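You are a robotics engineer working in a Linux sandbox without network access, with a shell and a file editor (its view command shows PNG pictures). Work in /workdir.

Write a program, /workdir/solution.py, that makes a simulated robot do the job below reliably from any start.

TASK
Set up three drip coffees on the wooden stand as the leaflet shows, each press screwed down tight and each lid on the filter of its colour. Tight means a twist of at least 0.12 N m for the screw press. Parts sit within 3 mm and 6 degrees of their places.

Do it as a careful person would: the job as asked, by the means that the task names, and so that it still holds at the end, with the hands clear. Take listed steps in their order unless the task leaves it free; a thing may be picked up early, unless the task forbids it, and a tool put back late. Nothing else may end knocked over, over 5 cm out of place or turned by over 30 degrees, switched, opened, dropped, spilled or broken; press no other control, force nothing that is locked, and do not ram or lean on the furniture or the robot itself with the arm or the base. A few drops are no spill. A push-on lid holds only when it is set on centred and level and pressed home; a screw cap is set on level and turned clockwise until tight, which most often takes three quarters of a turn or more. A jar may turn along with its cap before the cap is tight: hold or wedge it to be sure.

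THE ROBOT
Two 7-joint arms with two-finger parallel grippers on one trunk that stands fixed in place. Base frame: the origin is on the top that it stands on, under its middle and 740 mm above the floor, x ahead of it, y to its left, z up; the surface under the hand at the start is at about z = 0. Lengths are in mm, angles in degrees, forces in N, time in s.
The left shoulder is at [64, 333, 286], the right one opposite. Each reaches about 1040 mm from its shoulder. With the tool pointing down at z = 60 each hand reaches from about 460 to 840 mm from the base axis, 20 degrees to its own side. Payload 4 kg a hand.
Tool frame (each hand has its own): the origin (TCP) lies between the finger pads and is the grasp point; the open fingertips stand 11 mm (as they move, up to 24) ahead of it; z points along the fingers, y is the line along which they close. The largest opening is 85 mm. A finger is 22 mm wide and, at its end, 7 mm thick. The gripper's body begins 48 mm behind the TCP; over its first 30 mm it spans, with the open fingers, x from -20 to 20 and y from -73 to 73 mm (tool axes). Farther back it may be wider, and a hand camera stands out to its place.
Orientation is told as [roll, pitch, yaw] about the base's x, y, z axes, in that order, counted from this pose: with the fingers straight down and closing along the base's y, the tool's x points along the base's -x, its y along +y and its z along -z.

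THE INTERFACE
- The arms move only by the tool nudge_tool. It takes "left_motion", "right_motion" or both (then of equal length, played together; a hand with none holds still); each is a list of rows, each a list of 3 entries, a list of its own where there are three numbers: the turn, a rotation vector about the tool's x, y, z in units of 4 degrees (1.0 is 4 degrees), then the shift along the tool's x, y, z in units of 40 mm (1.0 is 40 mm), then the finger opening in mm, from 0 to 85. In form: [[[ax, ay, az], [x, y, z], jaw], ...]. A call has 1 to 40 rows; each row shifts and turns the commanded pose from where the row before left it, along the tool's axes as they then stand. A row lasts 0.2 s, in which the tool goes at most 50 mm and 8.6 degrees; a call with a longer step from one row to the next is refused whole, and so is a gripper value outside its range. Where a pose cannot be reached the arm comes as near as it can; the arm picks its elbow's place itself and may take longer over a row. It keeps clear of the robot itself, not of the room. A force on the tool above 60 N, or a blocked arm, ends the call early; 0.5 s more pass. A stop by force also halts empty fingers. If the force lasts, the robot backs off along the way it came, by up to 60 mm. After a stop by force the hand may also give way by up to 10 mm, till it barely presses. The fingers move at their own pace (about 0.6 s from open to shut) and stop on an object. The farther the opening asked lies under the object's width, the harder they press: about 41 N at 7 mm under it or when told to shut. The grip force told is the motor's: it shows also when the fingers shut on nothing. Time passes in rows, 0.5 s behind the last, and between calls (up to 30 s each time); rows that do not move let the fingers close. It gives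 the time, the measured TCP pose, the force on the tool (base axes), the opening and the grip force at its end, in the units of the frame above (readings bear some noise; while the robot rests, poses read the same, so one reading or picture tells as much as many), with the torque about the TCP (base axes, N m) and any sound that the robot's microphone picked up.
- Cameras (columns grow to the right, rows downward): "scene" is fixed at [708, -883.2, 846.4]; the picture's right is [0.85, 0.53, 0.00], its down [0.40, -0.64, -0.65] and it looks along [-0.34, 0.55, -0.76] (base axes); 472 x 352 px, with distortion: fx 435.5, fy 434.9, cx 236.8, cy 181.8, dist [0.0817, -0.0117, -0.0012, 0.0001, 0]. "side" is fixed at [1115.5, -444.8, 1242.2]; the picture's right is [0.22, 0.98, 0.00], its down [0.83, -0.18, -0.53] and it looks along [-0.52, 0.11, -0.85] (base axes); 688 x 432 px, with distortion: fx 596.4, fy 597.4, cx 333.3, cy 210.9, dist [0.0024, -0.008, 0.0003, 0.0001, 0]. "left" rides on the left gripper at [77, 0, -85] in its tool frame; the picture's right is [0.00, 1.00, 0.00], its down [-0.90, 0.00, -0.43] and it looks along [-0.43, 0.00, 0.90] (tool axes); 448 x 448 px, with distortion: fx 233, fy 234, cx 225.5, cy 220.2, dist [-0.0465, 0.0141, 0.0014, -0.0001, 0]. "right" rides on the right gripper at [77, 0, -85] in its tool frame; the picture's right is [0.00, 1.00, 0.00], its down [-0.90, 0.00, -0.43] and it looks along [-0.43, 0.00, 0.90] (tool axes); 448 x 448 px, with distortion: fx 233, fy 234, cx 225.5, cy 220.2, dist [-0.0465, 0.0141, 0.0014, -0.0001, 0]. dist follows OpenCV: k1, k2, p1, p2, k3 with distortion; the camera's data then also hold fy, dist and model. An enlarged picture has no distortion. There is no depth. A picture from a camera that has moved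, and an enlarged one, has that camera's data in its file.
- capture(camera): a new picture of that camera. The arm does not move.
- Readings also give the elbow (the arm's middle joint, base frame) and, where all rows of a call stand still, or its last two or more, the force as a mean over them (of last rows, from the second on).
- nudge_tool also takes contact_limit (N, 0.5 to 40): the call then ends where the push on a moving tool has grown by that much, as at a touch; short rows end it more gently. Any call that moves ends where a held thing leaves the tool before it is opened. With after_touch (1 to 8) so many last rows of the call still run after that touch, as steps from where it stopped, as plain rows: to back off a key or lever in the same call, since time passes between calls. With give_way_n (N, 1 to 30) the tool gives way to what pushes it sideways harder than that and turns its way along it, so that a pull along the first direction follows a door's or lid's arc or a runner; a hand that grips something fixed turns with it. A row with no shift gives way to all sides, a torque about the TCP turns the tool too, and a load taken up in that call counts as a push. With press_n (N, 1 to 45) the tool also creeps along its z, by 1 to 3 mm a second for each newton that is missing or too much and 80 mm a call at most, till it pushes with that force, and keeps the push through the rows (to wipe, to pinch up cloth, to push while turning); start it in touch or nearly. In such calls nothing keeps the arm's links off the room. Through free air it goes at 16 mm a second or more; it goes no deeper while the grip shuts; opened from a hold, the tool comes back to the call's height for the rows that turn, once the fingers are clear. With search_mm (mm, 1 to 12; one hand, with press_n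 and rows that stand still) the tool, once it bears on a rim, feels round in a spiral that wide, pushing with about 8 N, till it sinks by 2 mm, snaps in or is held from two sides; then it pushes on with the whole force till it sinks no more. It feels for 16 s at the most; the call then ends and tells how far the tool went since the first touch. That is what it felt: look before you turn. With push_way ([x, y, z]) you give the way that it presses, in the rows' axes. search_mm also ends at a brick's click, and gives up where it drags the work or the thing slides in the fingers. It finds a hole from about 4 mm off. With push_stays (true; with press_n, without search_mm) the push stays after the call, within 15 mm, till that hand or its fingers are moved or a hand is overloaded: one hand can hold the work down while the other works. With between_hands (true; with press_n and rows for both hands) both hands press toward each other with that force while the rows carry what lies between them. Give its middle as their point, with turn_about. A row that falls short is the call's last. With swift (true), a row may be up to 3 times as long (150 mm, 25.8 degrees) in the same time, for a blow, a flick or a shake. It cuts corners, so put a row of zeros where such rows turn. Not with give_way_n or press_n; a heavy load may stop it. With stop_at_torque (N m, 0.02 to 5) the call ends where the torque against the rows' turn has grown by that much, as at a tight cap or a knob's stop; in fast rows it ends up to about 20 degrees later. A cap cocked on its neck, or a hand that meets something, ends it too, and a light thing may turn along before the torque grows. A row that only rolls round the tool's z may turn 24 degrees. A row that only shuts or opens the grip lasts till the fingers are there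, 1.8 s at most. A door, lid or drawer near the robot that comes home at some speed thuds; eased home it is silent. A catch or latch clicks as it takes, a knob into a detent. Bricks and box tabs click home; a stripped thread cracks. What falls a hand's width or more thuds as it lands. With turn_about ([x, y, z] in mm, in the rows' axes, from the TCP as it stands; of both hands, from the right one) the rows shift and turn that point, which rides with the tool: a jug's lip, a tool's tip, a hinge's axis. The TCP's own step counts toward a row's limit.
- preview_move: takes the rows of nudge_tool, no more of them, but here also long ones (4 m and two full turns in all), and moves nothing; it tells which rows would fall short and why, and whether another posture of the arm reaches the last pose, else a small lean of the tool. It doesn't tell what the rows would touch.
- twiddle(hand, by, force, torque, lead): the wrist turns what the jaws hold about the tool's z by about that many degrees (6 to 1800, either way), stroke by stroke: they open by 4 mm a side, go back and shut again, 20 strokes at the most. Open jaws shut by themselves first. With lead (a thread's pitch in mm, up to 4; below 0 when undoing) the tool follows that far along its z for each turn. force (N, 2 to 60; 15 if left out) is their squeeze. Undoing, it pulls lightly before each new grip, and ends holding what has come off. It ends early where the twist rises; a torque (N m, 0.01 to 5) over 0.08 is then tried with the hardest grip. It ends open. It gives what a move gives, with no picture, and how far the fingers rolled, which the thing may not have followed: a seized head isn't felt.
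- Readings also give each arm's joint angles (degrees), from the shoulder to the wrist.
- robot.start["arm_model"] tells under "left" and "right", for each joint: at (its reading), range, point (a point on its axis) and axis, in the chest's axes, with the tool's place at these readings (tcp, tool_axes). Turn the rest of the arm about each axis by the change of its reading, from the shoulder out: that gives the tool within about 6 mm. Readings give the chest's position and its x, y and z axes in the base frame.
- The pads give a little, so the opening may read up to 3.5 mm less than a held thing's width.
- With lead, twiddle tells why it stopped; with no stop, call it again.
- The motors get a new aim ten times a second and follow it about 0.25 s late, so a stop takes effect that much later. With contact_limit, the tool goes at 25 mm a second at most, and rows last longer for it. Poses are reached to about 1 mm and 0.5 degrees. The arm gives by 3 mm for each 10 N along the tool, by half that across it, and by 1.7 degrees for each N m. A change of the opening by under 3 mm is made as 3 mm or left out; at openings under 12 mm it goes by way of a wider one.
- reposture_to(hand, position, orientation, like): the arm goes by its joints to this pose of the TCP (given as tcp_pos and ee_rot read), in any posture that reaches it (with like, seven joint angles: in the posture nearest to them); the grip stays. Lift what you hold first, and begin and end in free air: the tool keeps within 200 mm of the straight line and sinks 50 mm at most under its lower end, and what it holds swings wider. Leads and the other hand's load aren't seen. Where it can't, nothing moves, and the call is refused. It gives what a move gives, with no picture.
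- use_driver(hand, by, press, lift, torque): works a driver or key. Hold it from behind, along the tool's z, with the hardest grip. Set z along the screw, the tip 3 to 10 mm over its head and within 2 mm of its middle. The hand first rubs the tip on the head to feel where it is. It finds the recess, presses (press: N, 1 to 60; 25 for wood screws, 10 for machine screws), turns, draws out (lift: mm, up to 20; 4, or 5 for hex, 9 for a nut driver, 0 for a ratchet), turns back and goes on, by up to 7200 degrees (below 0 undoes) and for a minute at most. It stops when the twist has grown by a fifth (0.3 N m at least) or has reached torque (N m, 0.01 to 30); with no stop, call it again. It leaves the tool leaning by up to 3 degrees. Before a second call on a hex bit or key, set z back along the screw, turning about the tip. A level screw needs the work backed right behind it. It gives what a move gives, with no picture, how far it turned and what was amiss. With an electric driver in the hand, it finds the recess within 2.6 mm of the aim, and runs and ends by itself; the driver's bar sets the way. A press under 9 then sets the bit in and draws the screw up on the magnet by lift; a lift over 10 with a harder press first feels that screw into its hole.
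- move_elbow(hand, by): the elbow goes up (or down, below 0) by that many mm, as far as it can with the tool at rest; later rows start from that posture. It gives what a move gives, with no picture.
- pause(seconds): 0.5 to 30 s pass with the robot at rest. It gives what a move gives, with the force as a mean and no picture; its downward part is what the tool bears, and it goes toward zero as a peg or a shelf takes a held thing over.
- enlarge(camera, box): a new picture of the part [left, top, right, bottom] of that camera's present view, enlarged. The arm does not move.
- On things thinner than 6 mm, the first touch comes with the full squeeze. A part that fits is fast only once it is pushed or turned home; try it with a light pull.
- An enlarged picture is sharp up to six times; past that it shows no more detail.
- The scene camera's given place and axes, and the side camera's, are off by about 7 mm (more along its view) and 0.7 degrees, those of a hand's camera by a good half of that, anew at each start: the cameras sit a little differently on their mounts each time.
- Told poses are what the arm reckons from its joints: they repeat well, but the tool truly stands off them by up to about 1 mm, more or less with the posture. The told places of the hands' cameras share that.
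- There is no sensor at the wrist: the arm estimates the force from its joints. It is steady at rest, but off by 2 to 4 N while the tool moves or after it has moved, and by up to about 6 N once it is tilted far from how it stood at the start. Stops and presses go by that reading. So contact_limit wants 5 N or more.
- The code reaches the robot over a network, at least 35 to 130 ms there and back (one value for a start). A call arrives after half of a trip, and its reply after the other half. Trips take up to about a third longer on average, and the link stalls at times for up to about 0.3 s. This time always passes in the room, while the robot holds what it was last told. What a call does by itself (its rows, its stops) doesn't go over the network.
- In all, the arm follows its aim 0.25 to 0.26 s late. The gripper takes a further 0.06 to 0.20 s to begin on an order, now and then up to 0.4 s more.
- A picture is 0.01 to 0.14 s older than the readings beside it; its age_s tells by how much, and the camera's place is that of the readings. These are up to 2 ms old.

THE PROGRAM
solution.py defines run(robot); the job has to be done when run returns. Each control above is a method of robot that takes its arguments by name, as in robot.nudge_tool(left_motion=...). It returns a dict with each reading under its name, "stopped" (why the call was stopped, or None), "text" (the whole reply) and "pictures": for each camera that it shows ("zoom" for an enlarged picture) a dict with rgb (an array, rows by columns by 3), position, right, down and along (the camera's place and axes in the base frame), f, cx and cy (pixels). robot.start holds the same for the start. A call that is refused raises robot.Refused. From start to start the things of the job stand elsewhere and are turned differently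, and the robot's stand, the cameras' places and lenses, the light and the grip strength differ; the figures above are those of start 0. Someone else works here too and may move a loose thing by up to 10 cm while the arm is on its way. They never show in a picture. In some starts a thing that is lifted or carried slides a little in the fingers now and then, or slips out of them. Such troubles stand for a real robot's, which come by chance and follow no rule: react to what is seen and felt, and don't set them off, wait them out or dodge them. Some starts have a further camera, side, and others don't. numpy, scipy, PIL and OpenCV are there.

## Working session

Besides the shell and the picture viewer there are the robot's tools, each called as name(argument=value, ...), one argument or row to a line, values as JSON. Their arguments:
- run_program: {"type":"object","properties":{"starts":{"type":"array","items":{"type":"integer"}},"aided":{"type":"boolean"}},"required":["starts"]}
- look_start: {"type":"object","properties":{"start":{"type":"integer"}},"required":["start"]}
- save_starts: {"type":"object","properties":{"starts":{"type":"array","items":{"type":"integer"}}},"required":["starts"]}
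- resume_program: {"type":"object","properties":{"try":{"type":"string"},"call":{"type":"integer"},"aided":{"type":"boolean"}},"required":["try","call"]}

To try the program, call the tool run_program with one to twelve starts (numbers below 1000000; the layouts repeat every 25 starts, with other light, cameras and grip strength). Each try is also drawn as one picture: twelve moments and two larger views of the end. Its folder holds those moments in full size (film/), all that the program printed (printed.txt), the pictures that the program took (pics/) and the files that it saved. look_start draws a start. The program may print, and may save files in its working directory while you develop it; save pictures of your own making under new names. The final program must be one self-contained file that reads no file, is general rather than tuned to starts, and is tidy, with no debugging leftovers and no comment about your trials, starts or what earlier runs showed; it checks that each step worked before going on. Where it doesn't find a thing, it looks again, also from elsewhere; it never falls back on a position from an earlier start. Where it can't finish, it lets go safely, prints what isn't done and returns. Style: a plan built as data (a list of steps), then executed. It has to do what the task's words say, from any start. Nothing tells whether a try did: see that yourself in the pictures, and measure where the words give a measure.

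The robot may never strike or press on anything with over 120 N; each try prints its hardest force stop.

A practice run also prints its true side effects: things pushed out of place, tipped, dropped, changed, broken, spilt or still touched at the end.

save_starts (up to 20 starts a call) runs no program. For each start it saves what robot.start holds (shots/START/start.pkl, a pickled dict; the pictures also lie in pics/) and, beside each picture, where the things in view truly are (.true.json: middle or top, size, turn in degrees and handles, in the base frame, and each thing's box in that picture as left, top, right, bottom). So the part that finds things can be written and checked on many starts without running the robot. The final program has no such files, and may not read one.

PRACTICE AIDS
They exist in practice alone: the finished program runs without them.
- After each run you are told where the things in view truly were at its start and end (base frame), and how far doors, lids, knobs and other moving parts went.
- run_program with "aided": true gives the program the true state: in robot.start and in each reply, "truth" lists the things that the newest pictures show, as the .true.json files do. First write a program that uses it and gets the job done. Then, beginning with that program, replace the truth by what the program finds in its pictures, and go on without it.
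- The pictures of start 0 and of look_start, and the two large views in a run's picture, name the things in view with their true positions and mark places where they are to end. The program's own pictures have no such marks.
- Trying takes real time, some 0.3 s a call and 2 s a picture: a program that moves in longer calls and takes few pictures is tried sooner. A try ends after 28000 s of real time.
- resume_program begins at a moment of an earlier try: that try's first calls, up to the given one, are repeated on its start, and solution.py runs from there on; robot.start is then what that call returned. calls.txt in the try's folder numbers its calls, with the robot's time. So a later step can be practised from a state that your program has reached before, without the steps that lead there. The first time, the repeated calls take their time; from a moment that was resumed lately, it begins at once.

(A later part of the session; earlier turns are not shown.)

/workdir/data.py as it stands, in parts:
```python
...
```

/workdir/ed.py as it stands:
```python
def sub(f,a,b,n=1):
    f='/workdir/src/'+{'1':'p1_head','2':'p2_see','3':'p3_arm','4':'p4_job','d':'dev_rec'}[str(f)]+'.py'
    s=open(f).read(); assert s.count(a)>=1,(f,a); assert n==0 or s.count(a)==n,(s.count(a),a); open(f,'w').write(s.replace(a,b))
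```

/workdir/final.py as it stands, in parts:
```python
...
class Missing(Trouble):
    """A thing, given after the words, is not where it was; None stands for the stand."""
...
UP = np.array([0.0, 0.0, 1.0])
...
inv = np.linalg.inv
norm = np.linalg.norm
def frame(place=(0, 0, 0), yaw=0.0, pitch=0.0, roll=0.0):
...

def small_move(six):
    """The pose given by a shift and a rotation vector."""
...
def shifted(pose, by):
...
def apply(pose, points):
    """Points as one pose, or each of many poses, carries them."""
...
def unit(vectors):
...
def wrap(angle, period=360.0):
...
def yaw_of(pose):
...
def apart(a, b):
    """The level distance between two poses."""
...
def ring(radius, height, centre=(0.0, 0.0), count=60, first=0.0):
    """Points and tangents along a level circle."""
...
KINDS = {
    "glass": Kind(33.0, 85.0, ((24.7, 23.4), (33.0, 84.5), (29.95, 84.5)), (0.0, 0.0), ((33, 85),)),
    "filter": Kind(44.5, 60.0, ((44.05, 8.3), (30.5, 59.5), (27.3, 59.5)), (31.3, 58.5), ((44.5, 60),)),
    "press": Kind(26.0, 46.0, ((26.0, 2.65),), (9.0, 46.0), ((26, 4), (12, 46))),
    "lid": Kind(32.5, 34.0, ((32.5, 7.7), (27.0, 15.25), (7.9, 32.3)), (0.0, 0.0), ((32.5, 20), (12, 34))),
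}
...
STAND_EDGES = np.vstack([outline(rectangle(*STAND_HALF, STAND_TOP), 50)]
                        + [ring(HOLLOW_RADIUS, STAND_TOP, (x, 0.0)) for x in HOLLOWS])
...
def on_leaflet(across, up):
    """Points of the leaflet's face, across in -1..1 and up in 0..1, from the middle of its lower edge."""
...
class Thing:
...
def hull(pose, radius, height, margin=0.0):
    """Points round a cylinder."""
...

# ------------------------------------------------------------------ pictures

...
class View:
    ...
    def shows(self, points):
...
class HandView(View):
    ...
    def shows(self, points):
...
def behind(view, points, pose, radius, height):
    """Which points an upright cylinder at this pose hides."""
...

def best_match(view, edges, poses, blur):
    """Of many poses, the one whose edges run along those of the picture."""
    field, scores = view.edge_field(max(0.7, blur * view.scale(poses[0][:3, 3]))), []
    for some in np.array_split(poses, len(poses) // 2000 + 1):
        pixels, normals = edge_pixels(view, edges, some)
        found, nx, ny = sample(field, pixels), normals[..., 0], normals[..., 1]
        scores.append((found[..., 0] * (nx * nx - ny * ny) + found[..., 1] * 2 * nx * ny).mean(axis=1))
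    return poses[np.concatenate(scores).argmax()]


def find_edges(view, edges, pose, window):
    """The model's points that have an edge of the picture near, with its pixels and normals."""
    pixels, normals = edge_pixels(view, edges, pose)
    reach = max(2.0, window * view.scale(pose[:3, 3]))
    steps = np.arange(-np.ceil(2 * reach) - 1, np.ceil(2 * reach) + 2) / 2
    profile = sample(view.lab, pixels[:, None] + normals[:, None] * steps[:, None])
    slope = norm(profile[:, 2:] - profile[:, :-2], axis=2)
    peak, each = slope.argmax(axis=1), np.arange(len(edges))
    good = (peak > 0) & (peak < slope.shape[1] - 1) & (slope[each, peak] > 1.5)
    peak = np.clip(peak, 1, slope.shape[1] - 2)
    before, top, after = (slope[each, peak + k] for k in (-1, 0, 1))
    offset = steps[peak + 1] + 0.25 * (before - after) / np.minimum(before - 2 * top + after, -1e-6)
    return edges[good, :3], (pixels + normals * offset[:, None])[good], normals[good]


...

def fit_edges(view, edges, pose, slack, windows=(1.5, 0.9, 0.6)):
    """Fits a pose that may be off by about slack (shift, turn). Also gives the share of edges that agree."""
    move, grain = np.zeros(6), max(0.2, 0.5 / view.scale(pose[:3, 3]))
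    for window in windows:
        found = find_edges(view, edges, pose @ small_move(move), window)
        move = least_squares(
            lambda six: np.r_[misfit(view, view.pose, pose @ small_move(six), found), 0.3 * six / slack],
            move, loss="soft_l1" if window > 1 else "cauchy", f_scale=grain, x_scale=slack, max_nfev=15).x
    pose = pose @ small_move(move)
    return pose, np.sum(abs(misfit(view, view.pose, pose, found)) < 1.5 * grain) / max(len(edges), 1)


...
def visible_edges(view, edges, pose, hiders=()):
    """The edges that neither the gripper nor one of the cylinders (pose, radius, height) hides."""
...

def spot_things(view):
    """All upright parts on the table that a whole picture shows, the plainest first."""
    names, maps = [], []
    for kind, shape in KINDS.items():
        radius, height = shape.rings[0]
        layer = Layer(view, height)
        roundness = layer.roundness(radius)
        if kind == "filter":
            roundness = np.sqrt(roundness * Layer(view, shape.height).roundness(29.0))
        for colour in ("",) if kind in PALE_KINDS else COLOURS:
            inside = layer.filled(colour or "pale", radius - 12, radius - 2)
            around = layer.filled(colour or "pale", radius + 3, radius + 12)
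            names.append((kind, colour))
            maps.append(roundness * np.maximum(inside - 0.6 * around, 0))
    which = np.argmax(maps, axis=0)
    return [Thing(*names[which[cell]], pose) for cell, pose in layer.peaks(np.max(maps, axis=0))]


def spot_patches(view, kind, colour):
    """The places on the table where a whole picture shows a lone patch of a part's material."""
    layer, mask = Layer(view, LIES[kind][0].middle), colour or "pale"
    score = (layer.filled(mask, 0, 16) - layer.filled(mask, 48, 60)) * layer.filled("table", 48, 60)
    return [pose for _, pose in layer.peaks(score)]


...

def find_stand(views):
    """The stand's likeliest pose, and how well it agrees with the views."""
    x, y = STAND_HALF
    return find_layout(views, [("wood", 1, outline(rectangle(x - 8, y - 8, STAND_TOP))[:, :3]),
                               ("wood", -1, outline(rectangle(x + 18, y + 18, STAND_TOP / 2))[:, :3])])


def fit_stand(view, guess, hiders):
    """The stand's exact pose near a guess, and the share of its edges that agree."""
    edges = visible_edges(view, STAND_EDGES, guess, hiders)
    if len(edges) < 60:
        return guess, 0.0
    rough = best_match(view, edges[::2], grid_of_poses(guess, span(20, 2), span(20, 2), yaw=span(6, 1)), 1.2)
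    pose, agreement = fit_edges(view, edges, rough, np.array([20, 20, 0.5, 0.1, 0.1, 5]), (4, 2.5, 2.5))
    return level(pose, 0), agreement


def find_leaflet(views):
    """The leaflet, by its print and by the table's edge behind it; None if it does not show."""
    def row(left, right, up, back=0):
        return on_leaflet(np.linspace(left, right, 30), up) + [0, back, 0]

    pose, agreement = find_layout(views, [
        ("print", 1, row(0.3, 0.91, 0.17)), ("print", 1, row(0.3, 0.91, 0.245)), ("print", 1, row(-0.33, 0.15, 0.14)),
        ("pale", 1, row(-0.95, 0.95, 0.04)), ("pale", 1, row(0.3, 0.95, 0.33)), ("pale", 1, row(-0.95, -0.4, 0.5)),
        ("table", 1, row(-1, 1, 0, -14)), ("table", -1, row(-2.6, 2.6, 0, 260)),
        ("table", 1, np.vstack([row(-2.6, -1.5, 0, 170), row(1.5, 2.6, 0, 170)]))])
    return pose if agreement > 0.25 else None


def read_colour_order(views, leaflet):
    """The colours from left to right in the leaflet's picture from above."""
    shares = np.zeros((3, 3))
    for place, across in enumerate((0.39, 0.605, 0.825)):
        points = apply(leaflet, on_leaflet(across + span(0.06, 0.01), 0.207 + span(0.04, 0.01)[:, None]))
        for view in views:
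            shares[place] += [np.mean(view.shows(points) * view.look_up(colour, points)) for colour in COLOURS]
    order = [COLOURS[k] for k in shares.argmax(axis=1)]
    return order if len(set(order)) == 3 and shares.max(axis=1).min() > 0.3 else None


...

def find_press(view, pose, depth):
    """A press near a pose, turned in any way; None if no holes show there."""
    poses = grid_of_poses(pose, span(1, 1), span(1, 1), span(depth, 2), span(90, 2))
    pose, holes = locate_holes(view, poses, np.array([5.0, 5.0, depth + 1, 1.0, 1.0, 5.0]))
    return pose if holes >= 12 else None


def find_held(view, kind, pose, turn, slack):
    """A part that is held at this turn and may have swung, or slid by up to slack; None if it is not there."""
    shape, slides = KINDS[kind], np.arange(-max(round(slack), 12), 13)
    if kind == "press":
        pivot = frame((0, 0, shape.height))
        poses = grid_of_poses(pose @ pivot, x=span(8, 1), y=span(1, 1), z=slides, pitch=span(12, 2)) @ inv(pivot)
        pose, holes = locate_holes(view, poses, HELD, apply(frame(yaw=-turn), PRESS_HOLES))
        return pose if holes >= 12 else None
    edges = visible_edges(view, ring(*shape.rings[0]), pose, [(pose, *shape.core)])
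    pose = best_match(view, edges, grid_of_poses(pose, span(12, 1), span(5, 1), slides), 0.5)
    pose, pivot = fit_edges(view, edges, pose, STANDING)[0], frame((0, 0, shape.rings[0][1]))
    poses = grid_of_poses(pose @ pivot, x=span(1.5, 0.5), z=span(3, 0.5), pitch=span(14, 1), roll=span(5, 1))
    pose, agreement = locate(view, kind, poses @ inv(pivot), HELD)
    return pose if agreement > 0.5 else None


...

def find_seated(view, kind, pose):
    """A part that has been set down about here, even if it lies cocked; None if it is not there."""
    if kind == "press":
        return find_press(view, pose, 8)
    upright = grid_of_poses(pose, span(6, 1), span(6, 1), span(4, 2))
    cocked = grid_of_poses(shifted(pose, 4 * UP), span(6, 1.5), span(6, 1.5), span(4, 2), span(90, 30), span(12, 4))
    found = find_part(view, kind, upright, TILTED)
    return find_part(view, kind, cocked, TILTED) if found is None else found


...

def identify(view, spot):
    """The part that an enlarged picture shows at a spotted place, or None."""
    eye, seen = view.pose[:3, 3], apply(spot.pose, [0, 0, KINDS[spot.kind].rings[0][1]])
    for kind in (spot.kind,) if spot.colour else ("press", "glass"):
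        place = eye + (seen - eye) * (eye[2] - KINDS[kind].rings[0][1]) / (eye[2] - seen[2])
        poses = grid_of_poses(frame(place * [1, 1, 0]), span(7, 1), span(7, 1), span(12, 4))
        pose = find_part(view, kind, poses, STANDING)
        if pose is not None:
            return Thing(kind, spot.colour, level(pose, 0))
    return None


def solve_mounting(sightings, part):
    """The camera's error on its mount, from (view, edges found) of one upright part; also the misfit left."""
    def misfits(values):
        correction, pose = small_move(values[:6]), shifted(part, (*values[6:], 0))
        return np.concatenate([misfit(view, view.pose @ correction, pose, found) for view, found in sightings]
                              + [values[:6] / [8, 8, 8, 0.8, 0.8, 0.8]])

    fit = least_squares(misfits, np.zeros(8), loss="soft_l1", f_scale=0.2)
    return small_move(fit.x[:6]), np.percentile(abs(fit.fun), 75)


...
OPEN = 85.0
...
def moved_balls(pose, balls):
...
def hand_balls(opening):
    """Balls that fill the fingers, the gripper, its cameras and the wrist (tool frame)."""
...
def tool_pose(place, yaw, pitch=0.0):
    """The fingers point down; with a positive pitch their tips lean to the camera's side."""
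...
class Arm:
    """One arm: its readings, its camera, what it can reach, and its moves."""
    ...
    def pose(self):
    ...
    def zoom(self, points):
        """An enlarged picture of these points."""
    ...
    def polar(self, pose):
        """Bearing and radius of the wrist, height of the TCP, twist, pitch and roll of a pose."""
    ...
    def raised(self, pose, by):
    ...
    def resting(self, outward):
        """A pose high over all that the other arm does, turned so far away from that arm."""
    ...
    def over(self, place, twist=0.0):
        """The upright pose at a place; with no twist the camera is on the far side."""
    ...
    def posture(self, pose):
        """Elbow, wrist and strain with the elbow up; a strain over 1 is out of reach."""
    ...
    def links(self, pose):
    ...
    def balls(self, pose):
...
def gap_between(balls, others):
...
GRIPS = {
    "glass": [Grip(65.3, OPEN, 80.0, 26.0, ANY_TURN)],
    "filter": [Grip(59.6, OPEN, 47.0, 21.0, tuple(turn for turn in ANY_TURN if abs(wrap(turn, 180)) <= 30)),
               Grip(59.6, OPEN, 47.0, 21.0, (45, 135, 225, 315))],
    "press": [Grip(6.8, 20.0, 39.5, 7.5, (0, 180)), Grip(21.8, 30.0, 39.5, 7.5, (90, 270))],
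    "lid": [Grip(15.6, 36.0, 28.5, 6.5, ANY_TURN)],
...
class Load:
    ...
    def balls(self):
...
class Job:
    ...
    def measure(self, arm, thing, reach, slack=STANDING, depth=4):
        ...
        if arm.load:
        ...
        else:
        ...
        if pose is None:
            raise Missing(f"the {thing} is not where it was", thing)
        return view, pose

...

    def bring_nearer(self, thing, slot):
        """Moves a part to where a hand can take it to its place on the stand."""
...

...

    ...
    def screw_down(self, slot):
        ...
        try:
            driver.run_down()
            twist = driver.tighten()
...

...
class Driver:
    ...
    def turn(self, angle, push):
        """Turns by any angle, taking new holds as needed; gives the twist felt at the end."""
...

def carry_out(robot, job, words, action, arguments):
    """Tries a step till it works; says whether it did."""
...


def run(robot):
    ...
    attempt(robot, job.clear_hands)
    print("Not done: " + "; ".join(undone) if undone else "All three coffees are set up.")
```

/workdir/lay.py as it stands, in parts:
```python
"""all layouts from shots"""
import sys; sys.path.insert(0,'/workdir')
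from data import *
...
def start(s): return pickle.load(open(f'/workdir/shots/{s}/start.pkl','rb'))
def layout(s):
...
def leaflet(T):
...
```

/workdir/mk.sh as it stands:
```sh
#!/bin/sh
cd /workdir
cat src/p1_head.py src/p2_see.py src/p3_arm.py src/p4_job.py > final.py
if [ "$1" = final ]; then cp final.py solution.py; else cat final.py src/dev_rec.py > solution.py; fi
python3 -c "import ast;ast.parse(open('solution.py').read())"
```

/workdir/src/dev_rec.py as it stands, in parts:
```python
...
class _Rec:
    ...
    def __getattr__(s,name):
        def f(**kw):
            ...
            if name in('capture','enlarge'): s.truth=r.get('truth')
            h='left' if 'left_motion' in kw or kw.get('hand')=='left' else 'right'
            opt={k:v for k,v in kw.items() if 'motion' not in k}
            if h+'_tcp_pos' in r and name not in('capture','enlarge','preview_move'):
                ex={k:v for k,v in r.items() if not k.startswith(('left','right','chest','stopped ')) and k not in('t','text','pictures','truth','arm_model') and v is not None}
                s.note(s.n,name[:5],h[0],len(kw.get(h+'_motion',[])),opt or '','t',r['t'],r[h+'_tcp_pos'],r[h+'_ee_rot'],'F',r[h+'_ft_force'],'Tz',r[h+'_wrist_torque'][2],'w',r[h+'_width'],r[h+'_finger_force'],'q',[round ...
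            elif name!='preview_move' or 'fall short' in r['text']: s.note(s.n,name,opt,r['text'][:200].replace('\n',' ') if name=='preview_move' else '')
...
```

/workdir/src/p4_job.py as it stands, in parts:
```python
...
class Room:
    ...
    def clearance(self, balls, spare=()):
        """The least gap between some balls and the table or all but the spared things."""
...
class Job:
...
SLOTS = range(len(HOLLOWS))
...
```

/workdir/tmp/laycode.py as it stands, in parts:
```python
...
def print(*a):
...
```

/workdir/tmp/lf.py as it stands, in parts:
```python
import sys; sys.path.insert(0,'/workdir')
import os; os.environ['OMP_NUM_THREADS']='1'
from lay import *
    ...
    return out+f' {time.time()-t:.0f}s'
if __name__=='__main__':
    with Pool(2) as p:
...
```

```bash
cd /workdir && cat > mock.py <<'E'
"""geometric mock of the planner: python3 mock.py real | rand A B"""
import os; os.environ['OMP_NUM_THREADS']='1'; os.environ['OPENBLAS_NUM_THREADS']='1'
import sys,time,copy,traceback; sys.path.insert(0,'/workdir')
from lay import *
from final import np,norm,inv,frame,apply,UP,Rotation
S0=start(0)
def things_of(T):
    out=[]
    for t in T:
        n=t['name'].split(); k=n[-1]
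        if k in F.KINDS: out.append(F.Thing(k,next((c for c in F.COLOURS if c in t['name']),''),frame((*t['centre'][:2],0),t['yaw'])))
    st=next(t for t in T if t['name'].endswith('stand'))
    return out,frame((*st['centre'][:2],0),st['yaw'])
def real(s):
    T=layout(s); th,st=things_of(T); S=start(s)
    return dict(things=th,stand=st,leaflet=leaflet(T),hands={n:S[n+'_tcp_pos'] for n in('left','right')})
LAY={}
def rand(seed):
    r=np.random.default_rng(seed); s=int(r.integers(25))
    if s not in LAY: LAY[s]=real(s)
    W=LAY[s]; iL=inv(W['leaflet']); yaw0=r.choice([0,45,90,90,135,135,180])
    for _ in range(200000):
        if _%20000==19999: yaw0=r.choice([0,45,90,135,180])
        B=frame((r.uniform(-620,560),r.uniform(-610,-100),0),yaw0+r.uniform(-6,6))   # base in leaflet frame
        sh=apply(B,[(60,330,0),(60,-330,0)])
        if sh[:,1].min()<-610 or sh[:,1].max()>130 or sh[:,0].min()<-690 or sh[:,0].max()>560: continue
        if any(y>-110 and abs(x)<330 for x,y,_ in sh): continue
        M=inv(B)@iL; P=np.array([(M@t.pose)[:2,3] for t in W['things']]); st=M@W['stand']
        d=norm(P[:,None]-[(60,330),(60,-330)],axis=2)
        if d.min()<145 or d.min(axis=1).max()>890 or norm(P,axis=1).min()<120 or P[:,0].min()<-110: continue
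        sl=apply(st,[(x,0,0) for x in F.HOLLOWS])[:,:2]; d=norm(sl[:,None]-[(60,330),(60,-330)],axis=2)
        if not ((d>205)&(d<670)).any(axis=1).all() or d.min()<165 or norm(sl,axis=1).min()<165: continue
        L=inv(B); cy=np.clip(P[:,1].mean(),-260,260)
        hands={'left':[r.uniform(370,540),cy+230,r.uniform(245,350)],'right':[r.uniform(370,500),cy-230,r.uniform(245,350)]}
        if max(apply(B,h)[1] for h in hands.values())>70: continue
        return dict(things=[F.Thing(t.kind,t.colour,M@t.pose) for t in W['things']],stand=st,leaflet=L,hands=hands,tag=f'lay{s} base {B[:2,3].round()} {F.yaw_of(B):.0f}')
class Refused(Exception): pass
class Fake:
    Refused=Refused
    def __init__(s,W):
        s.W=W; s.start=dict(S0); s.pose={}; s.w={'left':85.,'right':85.}; s.rows=0; s.worst=(99,''); s.notes=[]; s.pics=0; s.trace=[]
        s.arms={n:F.Arm(s,n,S0) for n in s.w}
        pics=dict(S0['pictures'])
        for n in s.w:
            s.pose[n]=F.tool_pose(W['hands'][n],0); cam=s.pose[n]@s.arms[n].mount
            pics[n]=dict(pics[n],position=cam[:3,3],right=cam[:3,0],down=cam[:3,1],along=cam[:3,2])
        s.tw={n:s.arms[n].polar(s.pose[n])[3] for n in s.w}
        s.start.update(s.read(),pictures=pics)
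    def read(s):
        r={'stopped':None,'text':''}
        for n,p in s.pose.items():
            a=s.arms[n]
            r.update({n+'_tcp_pos':p[:3,3].copy(),n+'_ee_rot':Rotation.from_matrix((p@F.FINGERS_DOWN)[:3,:3]).as_euler('xyz',degrees=True),
                n+'_width':s.w[n],n+'_elbow':a.posture(p)[0],n+'_joint angles':[0]*6+[s.tw[n]*a.twist_sign],n+'_wrist_torque':[0,0,0]})
        return r
    def nudge_tool(s,**k):
        n='left' if 'left_motion' in k else 'right'; a=s.arms[n]; o=s.arms['right' if n=='left' else 'left']
        for t,d,j in k[n+'_motion']:
            p=s.pose[n]=s.pose[n]@F.small_move(np.r_[np.multiply(d,40),np.multiply(t,4)]); s.rows+=1; s.w[n]=j
            s.tw[n]+=F.wrap(a.polar(p)[3]-s.tw[n]); s.trace.append((n,p))
            reach=norm(p[:3,3]-F.WRIST*p[:3,2]-a.shoulder)
            if not 243<reach<735 or abs(s.tw[n])>175: s.notes.append(f'{n} out of reach {reach:.0f} tw {s.tw[n]:.0f} in {s.step}')
            b=np.vstack([a.links(p),F.moved_balls(p,F.hand_balls(j))])
            g=min((215-apply(inv(s.W['leaflet']),b[:,:3])[:,1]-b[:,3]).min(),F.gap_between(b,np.vstack([F.MAST,o.balls(s.pose[o.name])])))
            if g<s.worst[0]: s.worst=(round(g),s.step)
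        if s.w[n]<s.grip.width: s.w[n]=s.grip.width
        return s.read()
    grip=F.GRIPS['press'][0]; step=''
    def preview_move(s,**k): return {'text':''}
    def move_elbow(s,**k): return s.read()
    def capture(s,camera): s.pics+=1; return dict(s.read(),pictures={camera:S0['pictures'][camera]})
    def enlarge(s,camera,box): return dict(s.read(),pictures={'zoom':S0['pictures'][camera]})
ORIG={}
def patch(owner,name,f):
    ORIG.setdefault((owner,name),getattr(owner,name)); setattr(owner,name,f)
def wrap_(owner,name,before):
    g=ORIG.setdefault((owner,name),getattr(owner,name))
    def f(*a,**k): before(*a,**k); return g(*a,**k)
    setattr(owner,name,f)
def sim(W):
    R=Fake(W); unseen=[F.Thing(t.kind,t.colour,t.pose.copy()) for t in W['things']]; out=[]; used=[]
    posts=[frame(),frame((60,330,0)),frame((60,-330,0))]
    def vis(v,pts): return v.shows(pts)&~np.any([F.behind(v,pts,p,45,300) for p in posts],axis=0)
    def seen(v,kind,pose): return len(F.visible_edges(v,F.KINDS[kind].edges,pose,[(pose,*F.KINDS[kind].core)]))>=0.3*len(F.KINDS[kind].edges)
    patch(F,'find_leaflet',lambda v:W['leaflet']@frame((3,7,0),-1))
    patch(F,'read_colour_order',lambda vs,L:list(F.COLOURS) if any(vis(v,apply(L,F.on_leaflet([.39,.6,.82],.2))).all() for v in vs) else None)
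    sp=apply(W['stand'],F.STAND_EDGES[:200,:3])
    patch(F,'find_stand',lambda vs:(W['stand'],1.0*(np.any([vis(v,sp) for v in vs],axis=0).mean()>0.85)))
    patch(F,'fit_stand',lambda v,g,h:(g,1.0*(len(F.visible_edges(v,F.STAND_EDGES,g,h))>150)))
    def spot(v): return [t for t in list(unseen) if vis(v,apply(t.pose,F.ring(*F.KINDS[t.kind].rings[0],count=12)[:,:3])).mean()>0.8 and F.unit(v.pose[:3,3]-t.pose[:3,3])[2]>0.75]
    patch(F,'spot_things',spot); patch(F,'identify',lambda v,t:(unseen.remove(t),t)[1]); patch(F,'spot_patches',lambda *a:[])
    def look_up(v,mask,pts): return np.full(len(pts),1.0*(mask=='pale' and apply(inv(W['stand']),pts)[:,1].mean()<0))
    patch(F.View,'look_up',look_up)
    def measure(job,arm,thing,*a):
        v=arm.zoom(F.hull(*thing.body))
        real=any(F.apart(thing.pose,t.pose)<1 for t in job.room.things)
        if not real or not seen(v,thing.kind,thing.pose): raise F.Missing(f'the {thing} is not where it was',thing)
        return v,thing.pose
    patch(F.Job,'measure',measure)
    patch(F,'find_edges',lambda *a:None); patch(F,'solve_mounting',lambda *a:(np.eye(4),0)); patch(F,'find_held',lambda v,k,p,*a:p)
    patch(F,'best_match',lambda v,e,P,b:P[len(P)//2]); patch(F,'fit_edges',lambda v,e,p,*a:(p,1.0*(len(e)>15)))
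    patch(F,'find_seated',lambda v,k,p:p if seen(v,k,p) else None); patch(F,'find_press',lambda v,p,d:p)
    def rd(d): R.grip=d.GRIP; d.turn(200,10.)
    def al(d,yaw): d.cup.pose=frame(d.cup.pose[:3,3],yaw); d.press.pose=F.shifted(d.press.pose,-6*UP)
    patch(F.Driver,'run_down',rd); patch(F.Driver,'tighten',lambda d:.2); patch(F.Driver,'align',al); patch(F.Driver,'centre',lambda d:0)
    def lift(job,arm,load): R.grip=load.grip; p=arm.polar(load.grasp); used.append(f'{arm.name[0]}{p[4]:.0f}'.replace('-0','0'))
    wrap_(F.Job,'lift',lift); wrap_(F.Job,'bring_nearer',lambda *a:used.append('RELAY'))
    def rec(job,tr):
        if isinstance(tr,F.Missing) and tr.args[1] in job.room.things and not tr.args[1].placed: unseen.append(tr.args[1])
    wrap_(F.Job,'recover',rec)
    def co(robot,job,words,*a): R.step=words; R.job=job
    wrap_(F,'carry_out',co)
    F.print=lambda x:out.append(x) if not x.startswith('Press') else 0
    F.TRIES=4; t=time.time()
    try: F.run(R)
    except Exception: out.append(traceback.format_exc())
    R.out=out
    from collections import Counter
    ok=out[-1].startswith('All')
    msg=' ; '.join(f'{k[:90] if not k.startswith("Trace") else k}'+(f' x{c}' if c>1 else '') for k,c in Counter(out[:-1] if ok else out).items() if not k.startswith('Not done'))
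    R.line=f"{'ok ' if ok else 'BAD'} {W.get('tag','')} {time.time()-t:.0f}s rows {R.rows} views {len(R.job.views)-2} gap {R.worst} {' '.join(u for u in used if u!='r0')} {R.notes[:1] or ''} {msg}"
    return R
def one(a):
    W=real(a[1]) if a[0]=='real' else rand(a[1])
    return f'{a[1]} '+(sim(W).line if W else 'no layout')
if __name__=='__main__':
    from multiprocessing import Pool
    ids=[int(x) for x in sys.argv[2].split(',')] if len(sys.argv)==3 else range(int(sys.argv[2]),int(sys.argv[3]))
    with Pool(2) as p:
        for o in p.imap(one,[(sys.argv[1],i) for i in ids]): print(o,flush=True)
E
time timeout 550 python3 mock.py real 0,5,14,15,18,21
```

```text
0 ok   18s rows 2062 views 3 gap (44, 'set filter 1 in place') l0 l8 l22 r-8  
5 ok   26s rows 2155 views 3 gap (16, 'set filter 1 in place') l0 r-8 l0 l15 l22 r8  
14 ok   24s rows 2127 views 5 gap (16, 'set filter 1 in place') l0 l0 r-8 r-8 r-8 l0 r-22  
15 BAD  22s rows 1966 views 6 gap (26, 'calibrate the right camera') r-8 r-22 r-22 r-22 r-8 r-22 r-8 r-8 r-8  screw press 2 tight: no hand gets upright over the press x4
18 ok   23s rows 2601 views 4 gap (1, 'screw press 1 tight') l15 r-22 r-8 l0 l0 l0 r-8 r-15 l-22 r-15 r-8  
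21 ok   29s rows 2128 views 3 gap (26, 'look over the table') l0 l0 l0 l15 RELAY l43 l0 l8 l0 l-8 r22 l-8 l-8 l0  
real	1m17.886s
user	2m19.693s
sys	0m0.214s
```

```bash
cd /workdir && python3 - <<'E'
from ed import sub
sub(4,'top, spare, options = cup.pose[:3, 3] + 45 * UP','top, spare, options = cup.pose[:3, 3] + 80 * UP')
sub(4,'''            rests = [arm.resting(outward) for outward in range(30, -61, -10)]
            arm.rests = sorted(rests, key=lambda pose: -min(self.room.clearance(moved_balls(pose, hand_balls(OPEN))), 80))[:3]
''','''            rests = [arm.resting(outward) for outward in range(30, -61, -10)]
            rests.sort(key=lambda pose: -min(self.room.clearance(moved_balls(pose, hand_balls(OPEN))), 80))
            arm.rests = rests[:3]
''')
sub(4,'''            kinds = ([arm.over(top, -100), arm.over(top, -65)], [arm.over(top + 110 * UP)],
                     [arm.over(top + 40 * UP) @ frame((-85, 0, 0))], [arm.over(top)], [arm.over(top, 100), arm.over(top, 65)])
            choices = ([arm.raised(pose, rise) for pose in poses for rise in (0, 30, 60)] for poses in kinds)
''','''            sides = ([arm.over(top, -100), arm.over(top, -65)], [arm.over(top + 110 * UP)],
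                     [arm.over(top + 40 * UP) @ frame((-85, 0, 0))], [arm.over(top)],
                     [arm.over(top, 100), arm.over(top, 65)])
            choices = ([shifted(pose, rise * UP) for pose in poses for rise in (0, 30, 60)] for poses in sides)
''')
sub(4,'''    + [step for slot in SLOTS for step in ((f"set press {slot + 1} in place", [slot], Job.set_in_place, ("press", slot)),
                                           (f"screw press {slot + 1} tight", [slot], Job.screw_down, (slot,)))]
''','''    + [step for slot in SLOTS
       for step in ((f"set press {slot + 1} in place", [slot], Job.set_in_place, ("press", slot)),
                    (f"screw press {slot + 1} tight", [slot], Job.screw_down, (slot,)))]
''')
E
./mk.sh
python3 - <<'E'
import sys; sys.path.insert(0,'/workdir')
from lay import *
import numpy as np
d=[]
for s in sorted(int(x) for x in os.listdir('/workdir/shots')):
    S=start(s)
    for k in('scene','side'):
        p=S['pictures'][k]['position']; d.append((min(np.linalg.norm(p-[60,y,900]) for y in(330,-330)).round(),s,k,p.round()))
print(sorted(d,key=lambda x:x[0])[:5])
E
(python3 mock.py rand 0 60 > tmp/mock1.txt 2>&1 &) ; sleep 1
```

```text
[(np.float64(236.0), 43, 'scene', array([-172.,  288.,  901.])), (np.float64(247.0), 25, 'scene', array([-173.,  253.,  868.])), (np.float64(257.0), 58, 'side', array([-154.,  190.,  924.])), (np.float64(289.0), 35, 'scene', array([-195., -212.,  967.])), (np.float64(293.0), 46, 'side', array([-199.,  275.,  775.]))]
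```

run_program(
  starts=[215,218,221,214,205,200],
  aided=true,
)

```text
start 215: the program ran to its end; ended at 1409 s after 832 calls; force stops 0; side effects: none; picture: runs/042_start215/film.png
truly, at the start (base frame, mm): coffee stand middle [163.0, -512.0, 11.0], turned 44.0 degrees; milk glass middle [276.0, -188.0, 43.0], turned 126.0 degrees; red drip filter middle [70.0, -159.0, 30.0], turned 70.0 degrees; red filter lid middle [624.0, -568.0, 17.0], turned 16.0 degrees; milk glass middle [305.0, -311.0, 43.0], turned 108.0 degrees; gold drip filter middle [252.0, 95.0, 30.0], turned -170.0 degrees; gold filter lid middle [481.0, -558.0, 17.0], turned 68.0 degrees; milk glass middle [212.0, -53.0, 43.0], turned -136.0 degrees; teal drip filter middle [-10.0, -460.0, 30.0], turned -60.0 degrees; teal filter lid middle [405.0, -415.0, 17.0], turned -47.0 degrees; screw press middle [352.0, -580.0, 23.0], turned -161.0 degrees; screw press middle [389.0, -201.0, 23.0], turned -14.0 degrees; screw press middle [520.0, -445.0, 23.0], turned 55.0 degrees; leaflet middle [532.0, -99.0, 133.0], turned -42.0 degrees
truly, at the end (base frame, mm): coffee stand middle [164.0, -513.0, 11.0], turned 44.0 degrees; milk glass middle [163.0, -512.0, 53.0], turned -15.0 degrees; red drip filter middle [81.0, -591.0, 119.0], turned 43.0 degrees; red filter lid middle [81.0, -591.0, 160.0], turned -43.0 degrees; milk glass middle [245.0, -432.0, 53.0], turned 59.0 degrees; gold drip filter middle [162.0, -512.0, 119.0], turned 45.0 degrees; gold filter lid middle [162.0, -513.0, 160.0], turned 39.0 degrees; milk glass middle [80.0, -591.0, 53.0], turned 51.0 degrees; teal drip filter middle [244.0, -432.0, 119.0], turned 43.0 degrees; teal filter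 lid middle [244.0, -432.0, 160.0], turned -64.0 degrees; screw press middle [244.0, -432.0, 133.0], turned 148.0 degrees; screw press middle [162.0, -512.0, 133.0], turned -77.0 degrees; screw press middle [81.0, -591.0, 133.0], turned -2.0 degrees
calibrate the right camera: the teal lid is not where it was
Press 1 is tight, with a twist of 0.20 N m.
Press 2 is tight, with a twist of 0.21 N m.
Press 3 is tight, with a twist of 0.23 N m.
All three coffees are set up.

start 218: the program ran to its end; ended at 1665 s after 948 calls; force stops 0; side effects: none; picture: runs/042_start218/film.png
truly, at the start (base frame, mm): coffee stand middle [155.0, -169.0, 11.0], turned -1.0 degrees; milk glass middle [457.0, -387.0, 43.0], turned 169.0 degrees; red drip filter middle [240.0, -2.0, 30.0], turned 178.0 degrees; red filter lid middle [294.0, -508.0, 17.0], turned 143.0 degrees; milk glass middle [301.0, -356.0, 43.0], turned -4.0 degrees; gold drip filter middle [553.0, 76.0, 30.0], turned -49.0 degrees; gold filter lid middle [334.0, -716.0, 17.0], turned 101.0 degrees; milk glass middle [496.0, -272.0, 43.0], turned 102.0 degrees; teal drip filter middle [481.0, -149.0, 30.0], turned 26.0 degrees; teal filter lid middle [403.0, -549.0, 17.0], turned 152.0 degrees; screw press middle [165.0, -692.0, 23.0], turned -28.0 degrees; screw press middle [90.0, -580.0, 23.0], turned 8.0 degrees; screw press middle [165.0, -385.0, 23.0], turned 21.0 degrees; leaflet middle [659.0, -250.0, 133.0], turned -90.0 degrees
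truly, at the end (base frame, mm): coffee stand middle [154.0, -169.0, 11.0], turned -1.0 degrees; milk glass middle [154.0, -169.0, 53.0], turned -136.0 degrees; red drip filter middle [40.0, -165.0, 119.0], turned 178.0 degrees; red filter lid middle [40.0, -165.0, 160.0], turned -94.0 degrees; milk glass middle [40.0, -166.0, 53.0], turned -95.0 degrees; gold drip filter middle [153.0, -169.0, 119.0], turned -2.0 degrees; gold filter lid middle [153.0, -168.0, 160.0], turned -136.0 degrees; milk glass middle [268.0, -171.0, 53.0], turned 111.0 degrees; teal drip filter middle [268.0, -171.0, 119.0], turned 176.0 degrees; teal filter lid middle [268.0, -171.0, 160.0], turned -148.0 degrees; screw press middle [268.0, -171.0, 133.0], turned -33.0 degrees
set glass 2 in place: the glass is not where it was
set filter 3 in place: the left arm was stopped: stopped in row 37 (left hand): the held thing left the tool; the commanded pose is now the measured one
set filter 3 in place: the teal filter had to be laid down elsewhere first
set filter 3 in place: the teal filter is not where it was
set filter 3 in place: the right arm was stopped: stopped in row 4 (right hand): the held thing left the tool; the commanded pose is now the measured one
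Press 1 is tight, with a twist of 0.20 N m.
Press 2 is tight, with a twist of 0.18 N m.
Press 3 is tight, with a twist of 0.19 N m.
All three coffees are set up.

start 221: the program ran to its end; ended at 1527 s after 875 calls; force stops 0; side effects: none; picture: runs/042_start221/film.png
truly, at the start (base frame, mm): coffee stand middle [602.0, 226.0, 11.0], turned -89.0 degrees; milk glass middle [472.0, 12.0, 43.0], turned -96.0 degrees; red drip filter middle [765.0, 58.0, 30.0], turned -93.0 degrees; red filter lid middle [114.0, 44.0, 17.0], turned -167.0 degrees; milk glass middle [483.0, 116.0, 43.0], turned 156.0 degrees; gold drip filter middle [892.0, 20.0, 30.0], turned -88.0 degrees; gold filter lid middle [262.0, 100.0, 17.0], turned 25.0 degrees; milk glass middle [363.0, -43.0, 43.0], turned -132.0 degrees; teal drip filter middle [754.0, 221.0, 30.0], turned 87.0 degrees; teal filter lid middle [152.0, -55.0, 17.0], turned 132.0 degrees; screw press middle [384.0, 90.0, 23.0], turned -127.0 degrees; screw press middle [302.0, 231.0, 23.0], turned -32.0 degrees; screw press middle [486.0, 225.0, 23.0], turned -11.0 degrees; leaflet middle [578.0, -252.0, 133.0], turned -175.0 degrees
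truly, at the end (base frame, mm): coffee stand middle [603.0, 226.0, 11.0], turned -89.0 degrees; milk glass middle [601.0, 340.0, 53.0], turned -87.0 degrees; red drip filter middle [601.0, 341.0, 119.0], turned -89.0 degrees; red filter lid middle [601.0, 341.0, 160.0], turned -62.0 degrees; milk glass middle [607.0, 112.0, 53.0], turned 134.0 degrees; gold drip filter middle [605.0, 226.0, 119.0], turned 91.0 degrees; gold filter lid middle [606.0, 226.0, 160.0], turned -20.0 degrees; milk glass middle [605.0, 226.0, 53.0], turned -131.0 degrees; teal drip filter middle [607.0, 113.0, 119.0], turned -90.0 degrees; teal filter lid middle [607.0, 113.0, 160.0], turned -168.0 degrees; screw press middle [601.0, 341.0, 133.0], turned 76.0 degrees; screw press middle [605.0, 226.0, 133.0], turned 16.0 degrees; screw press middle [607.0, 113.0, 133.0], turned -150.0 degrees
set glass 1 in place: the glass is not where it was
Press 1 is tight, with a twist of 0.24 N m.
Press 2 is tight, with a twist of 0.21 N m.
Press 3 is tight, with a twist of 0.20 N m.
All three coffees are set up.

start 214: the program ran to its end; ended at 1431 s after 842 calls; force stops 0; side effects: none; picture: runs/042_start214/film.png
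truly, at the start (base frame, mm): coffee stand middle [219.0, -135.0, 11.0], turned -45.0 degrees; milk glass middle [230.0, 26.0, 43.0], turned 33.0 degrees; red drip filter middle [83.0, 81.0, 30.0], turned 132.0 degrees; red filter lid middle [599.0, -251.0, 17.0], turned -127.0 degrees; milk glass middle [340.0, -107.0, 43.0], turned 50.0 degrees; gold drip filter middle [6.0, 197.0, 30.0], turned -66.0 degrees; gold filter lid middle [458.0, -415.0, 17.0], turned 97.0 degrees; milk glass middle [432.0, -244.0, 43.0], turned 52.0 degrees; teal drip filter middle [-78.0, -131.0, 30.0], turned 90.0 degrees; teal filter lid middle [479.0, -103.0, 17.0], turned 91.0 degrees; screw press middle [281.0, -350.0, 23.0], turned 69.0 degrees; screw press middle [69.0, -165.0, 23.0], turned 126.0 degrees; screw press middle [376.0, -22.0, 23.0], turned 52.0 degrees; leaflet middle [509.0, 130.0, 133.0], turned -45.0 degrees
truly, at the end (base frame, mm): coffee stand middle [219.0, -134.0, 11.0], turned -45.0 degrees; milk glass middle [219.0, -135.0, 53.0], turned 11.0 degrees; red drip filter middle [138.0, -53.0, 119.0], turned -46.0 degrees; red filter lid middle [139.0, -53.0, 160.0], turned -67.0 degrees; milk glass middle [138.0, -53.0, 53.0], turned 17.0 degrees; gold drip filter middle [218.0, -135.0, 119.0], turned 135.0 degrees; gold filter lid middle [219.0, -135.0, 160.0], turned 157.0 degrees; milk glass middle [301.0, -215.0, 53.0], turned 30.0 degrees; teal drip filter middle [301.0, -216.0, 119.0], turned 134.0 degrees; teal filter lid middle [302.0, -215.0, 160.0], turned 91.0 degrees; screw press middle [301.0, -216.0, 133.0], turned -76.0 degrees; screw press middle [218.0, -135.0, 133.0], turned 0.0 degrees; screw press middle [138.0, -53.0, 133.0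], turned -76.0 degrees
Press 1 is tight, with a twist of 0.23 N m.
Press 2 is tight, with a twist of 0.20 N m.
Press 3 is tight, with a twist of 0.22 N m.
All three coffees are set up.

start 205: the program ran to its end; ended at 1531 s after 859 calls; force stops 0; side effects: none; picture: runs/042_start205/film.png
truly, at the start (base frame, mm): coffee stand middle [428.0, -214.0, 11.0], turned 53.0 degrees; milk glass middle [262.0, 21.0, 43.0], turned 165.0 degrees; red drip filter middle [125.0, -7.0, 30.0], turned -79.0 degrees; red filter lid middle [639.0, -222.0, 17.0], turned 111.0 degrees; milk glass middle [376.0, 16.0, 43.0], turned 27.0 degrees; gold drip filter middle [80.0, 181.0, 30.0], turned -125.0 degrees; gold filter lid middle [722.0, -92.0, 17.0], turned 48.0 degrees; milk glass middle [627.0, 145.0, 43.0], turned 87.0 degrees; teal drip filter middle [169.0, -181.0, 30.0], turned 25.0 degrees; teal filter lid middle [621.0, 20.0, 17.0], turned -63.0 degrees; screw press middle [781.0, 21.0, 23.0], turned -12.0 degrees; screw press middle [487.0, 82.0, 23.0], turned 135.0 degrees; screw press middle [749.0, 197.0, 23.0], turned 22.0 degrees; leaflet middle [395.0, 311.0, 133.0], turned 0.0 degrees
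truly, at the end (base frame, mm): coffee stand middle [429.0, -214.0, 11.0], turned 53.0 degrees; milk glass middle [427.0, -214.0, 53.0], turned 96.0 degrees; red drip filter middle [358.0, -306.0, 119.0], turned 52.0 degrees; red filter lid middle [358.0, -305.0, 160.0], turned 97.0 degrees; milk glass middle [358.0, -306.0, 53.0], turned -51.0 degrees; gold drip filter middle [427.0, -215.0, 119.0], turned 52.0 degrees; gold filter lid middle [427.0, -215.0, 160.0], turned 48.0 degrees; milk glass middle [497.0, -123.0, 53.0], turned 15.0 degrees; teal drip filter middle [496.0, -123.0, 119.0], turned -128.0 degrees; teal filter lid middle [496.0, -123.0, 160.0], turned -66.0 degrees; screw press middle [496.0, -123.0, 133.0], turned 157.0 degrees; screw press middle [358.0, -306.0, 133.0], turned 23.0 degrees; screw press middle [427.0, -215.0, 133.0], turned 127.0 degrees
set filter 3 in place: the teal filter is not where it was
Press 1 is tight, with a twist of 0.18 N m.
Press 2 is tight, with a twist of 0.26 N m.
Press 3 is tight, with a twist of 0.21 N m.
All three coffees are set up.

start 200: the program ran to its end; ended at 1331 s after 817 calls; force stops 0; side effects: none; picture: runs/042_start200/film.png
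truly, at the start (base frame, mm): coffee stand middle [367.0, -190.0, 11.0], turned -49.0 degrees; milk glass middle [414.0, 41.0, 43.0], turned -92.0 degrees; red drip filter middle [160.0, 6.0, 30.0], turned -85.0 degrees; red filter lid middle [699.0, -354.0, 17.0], turned 32.0 degrees; milk glass middle [451.0, -110.0, 43.0], turned -48.0 degrees; gold drip filter middle [321.0, 179.0, 30.0], turned 82.0 degrees; gold filter lid middle [515.0, -535.0, 17.0], turned 150.0 degrees; milk glass middle [567.0, -211.0, 43.0], turned 19.0 degrees; teal drip filter middle [105.0, -140.0, 30.0], turned -44.0 degrees; teal filter lid middle [320.0, -446.0, 17.0], turned -150.0 degrees; screw press middle [537.0, -440.0, 23.0], turned 42.0 degrees; screw press middle [669.0, -253.0, 23.0], turned 152.0 degrees; screw press middle [217.0, -393.0, 23.0], turned 49.0 degrees; leaflet middle [661.0, 46.0, 133.0], turned -46.0 degrees
truly, at the end (base frame, mm): coffee stand middle [367.0, -188.0, 11.0], turned -49.0 degrees; milk glass middle [441.0, -274.0, 53.0], turned 156.0 degrees; red drip filter middle [291.0, -100.0, 119.0], turned -50.0 degrees; red filter lid middle [291.0, -100.0, 160.0], turned 77.0 degrees; milk glass middle [291.0, -100.0, 53.0], turned -79.0 degrees; gold drip filter middle [366.0, -186.0, 119.0], turned 130.0 degrees; gold filter lid middle [366.0, -186.0, 160.0], turned -155.0 degrees; milk glass middle [367.0, -187.0, 53.0], turned -1.0 degrees; teal drip filter middle [441.0, -274.0, 119.0], turned -50.0 degrees; teal filter lid middle [441.0, -274.0, 160.0], turned -105.0 degrees; screw press middle [291.0, -100.0, 133.0], turned 100.0 degrees; screw press middle [366.0, -186.0, 133.0], turned -35.0 degrees; screw press middle [441.0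, -274.0, 133.0], turned 159.0 degrees
set glass 3 in place: the glass is not where it was
Press 1 is tight, with a twist of 0.19 N m.
Press 2 is tight, with a twist of 0.22 N m.
Press 3 is tight, with a twist of 0.23 N m.
All three coffees are set up.
```

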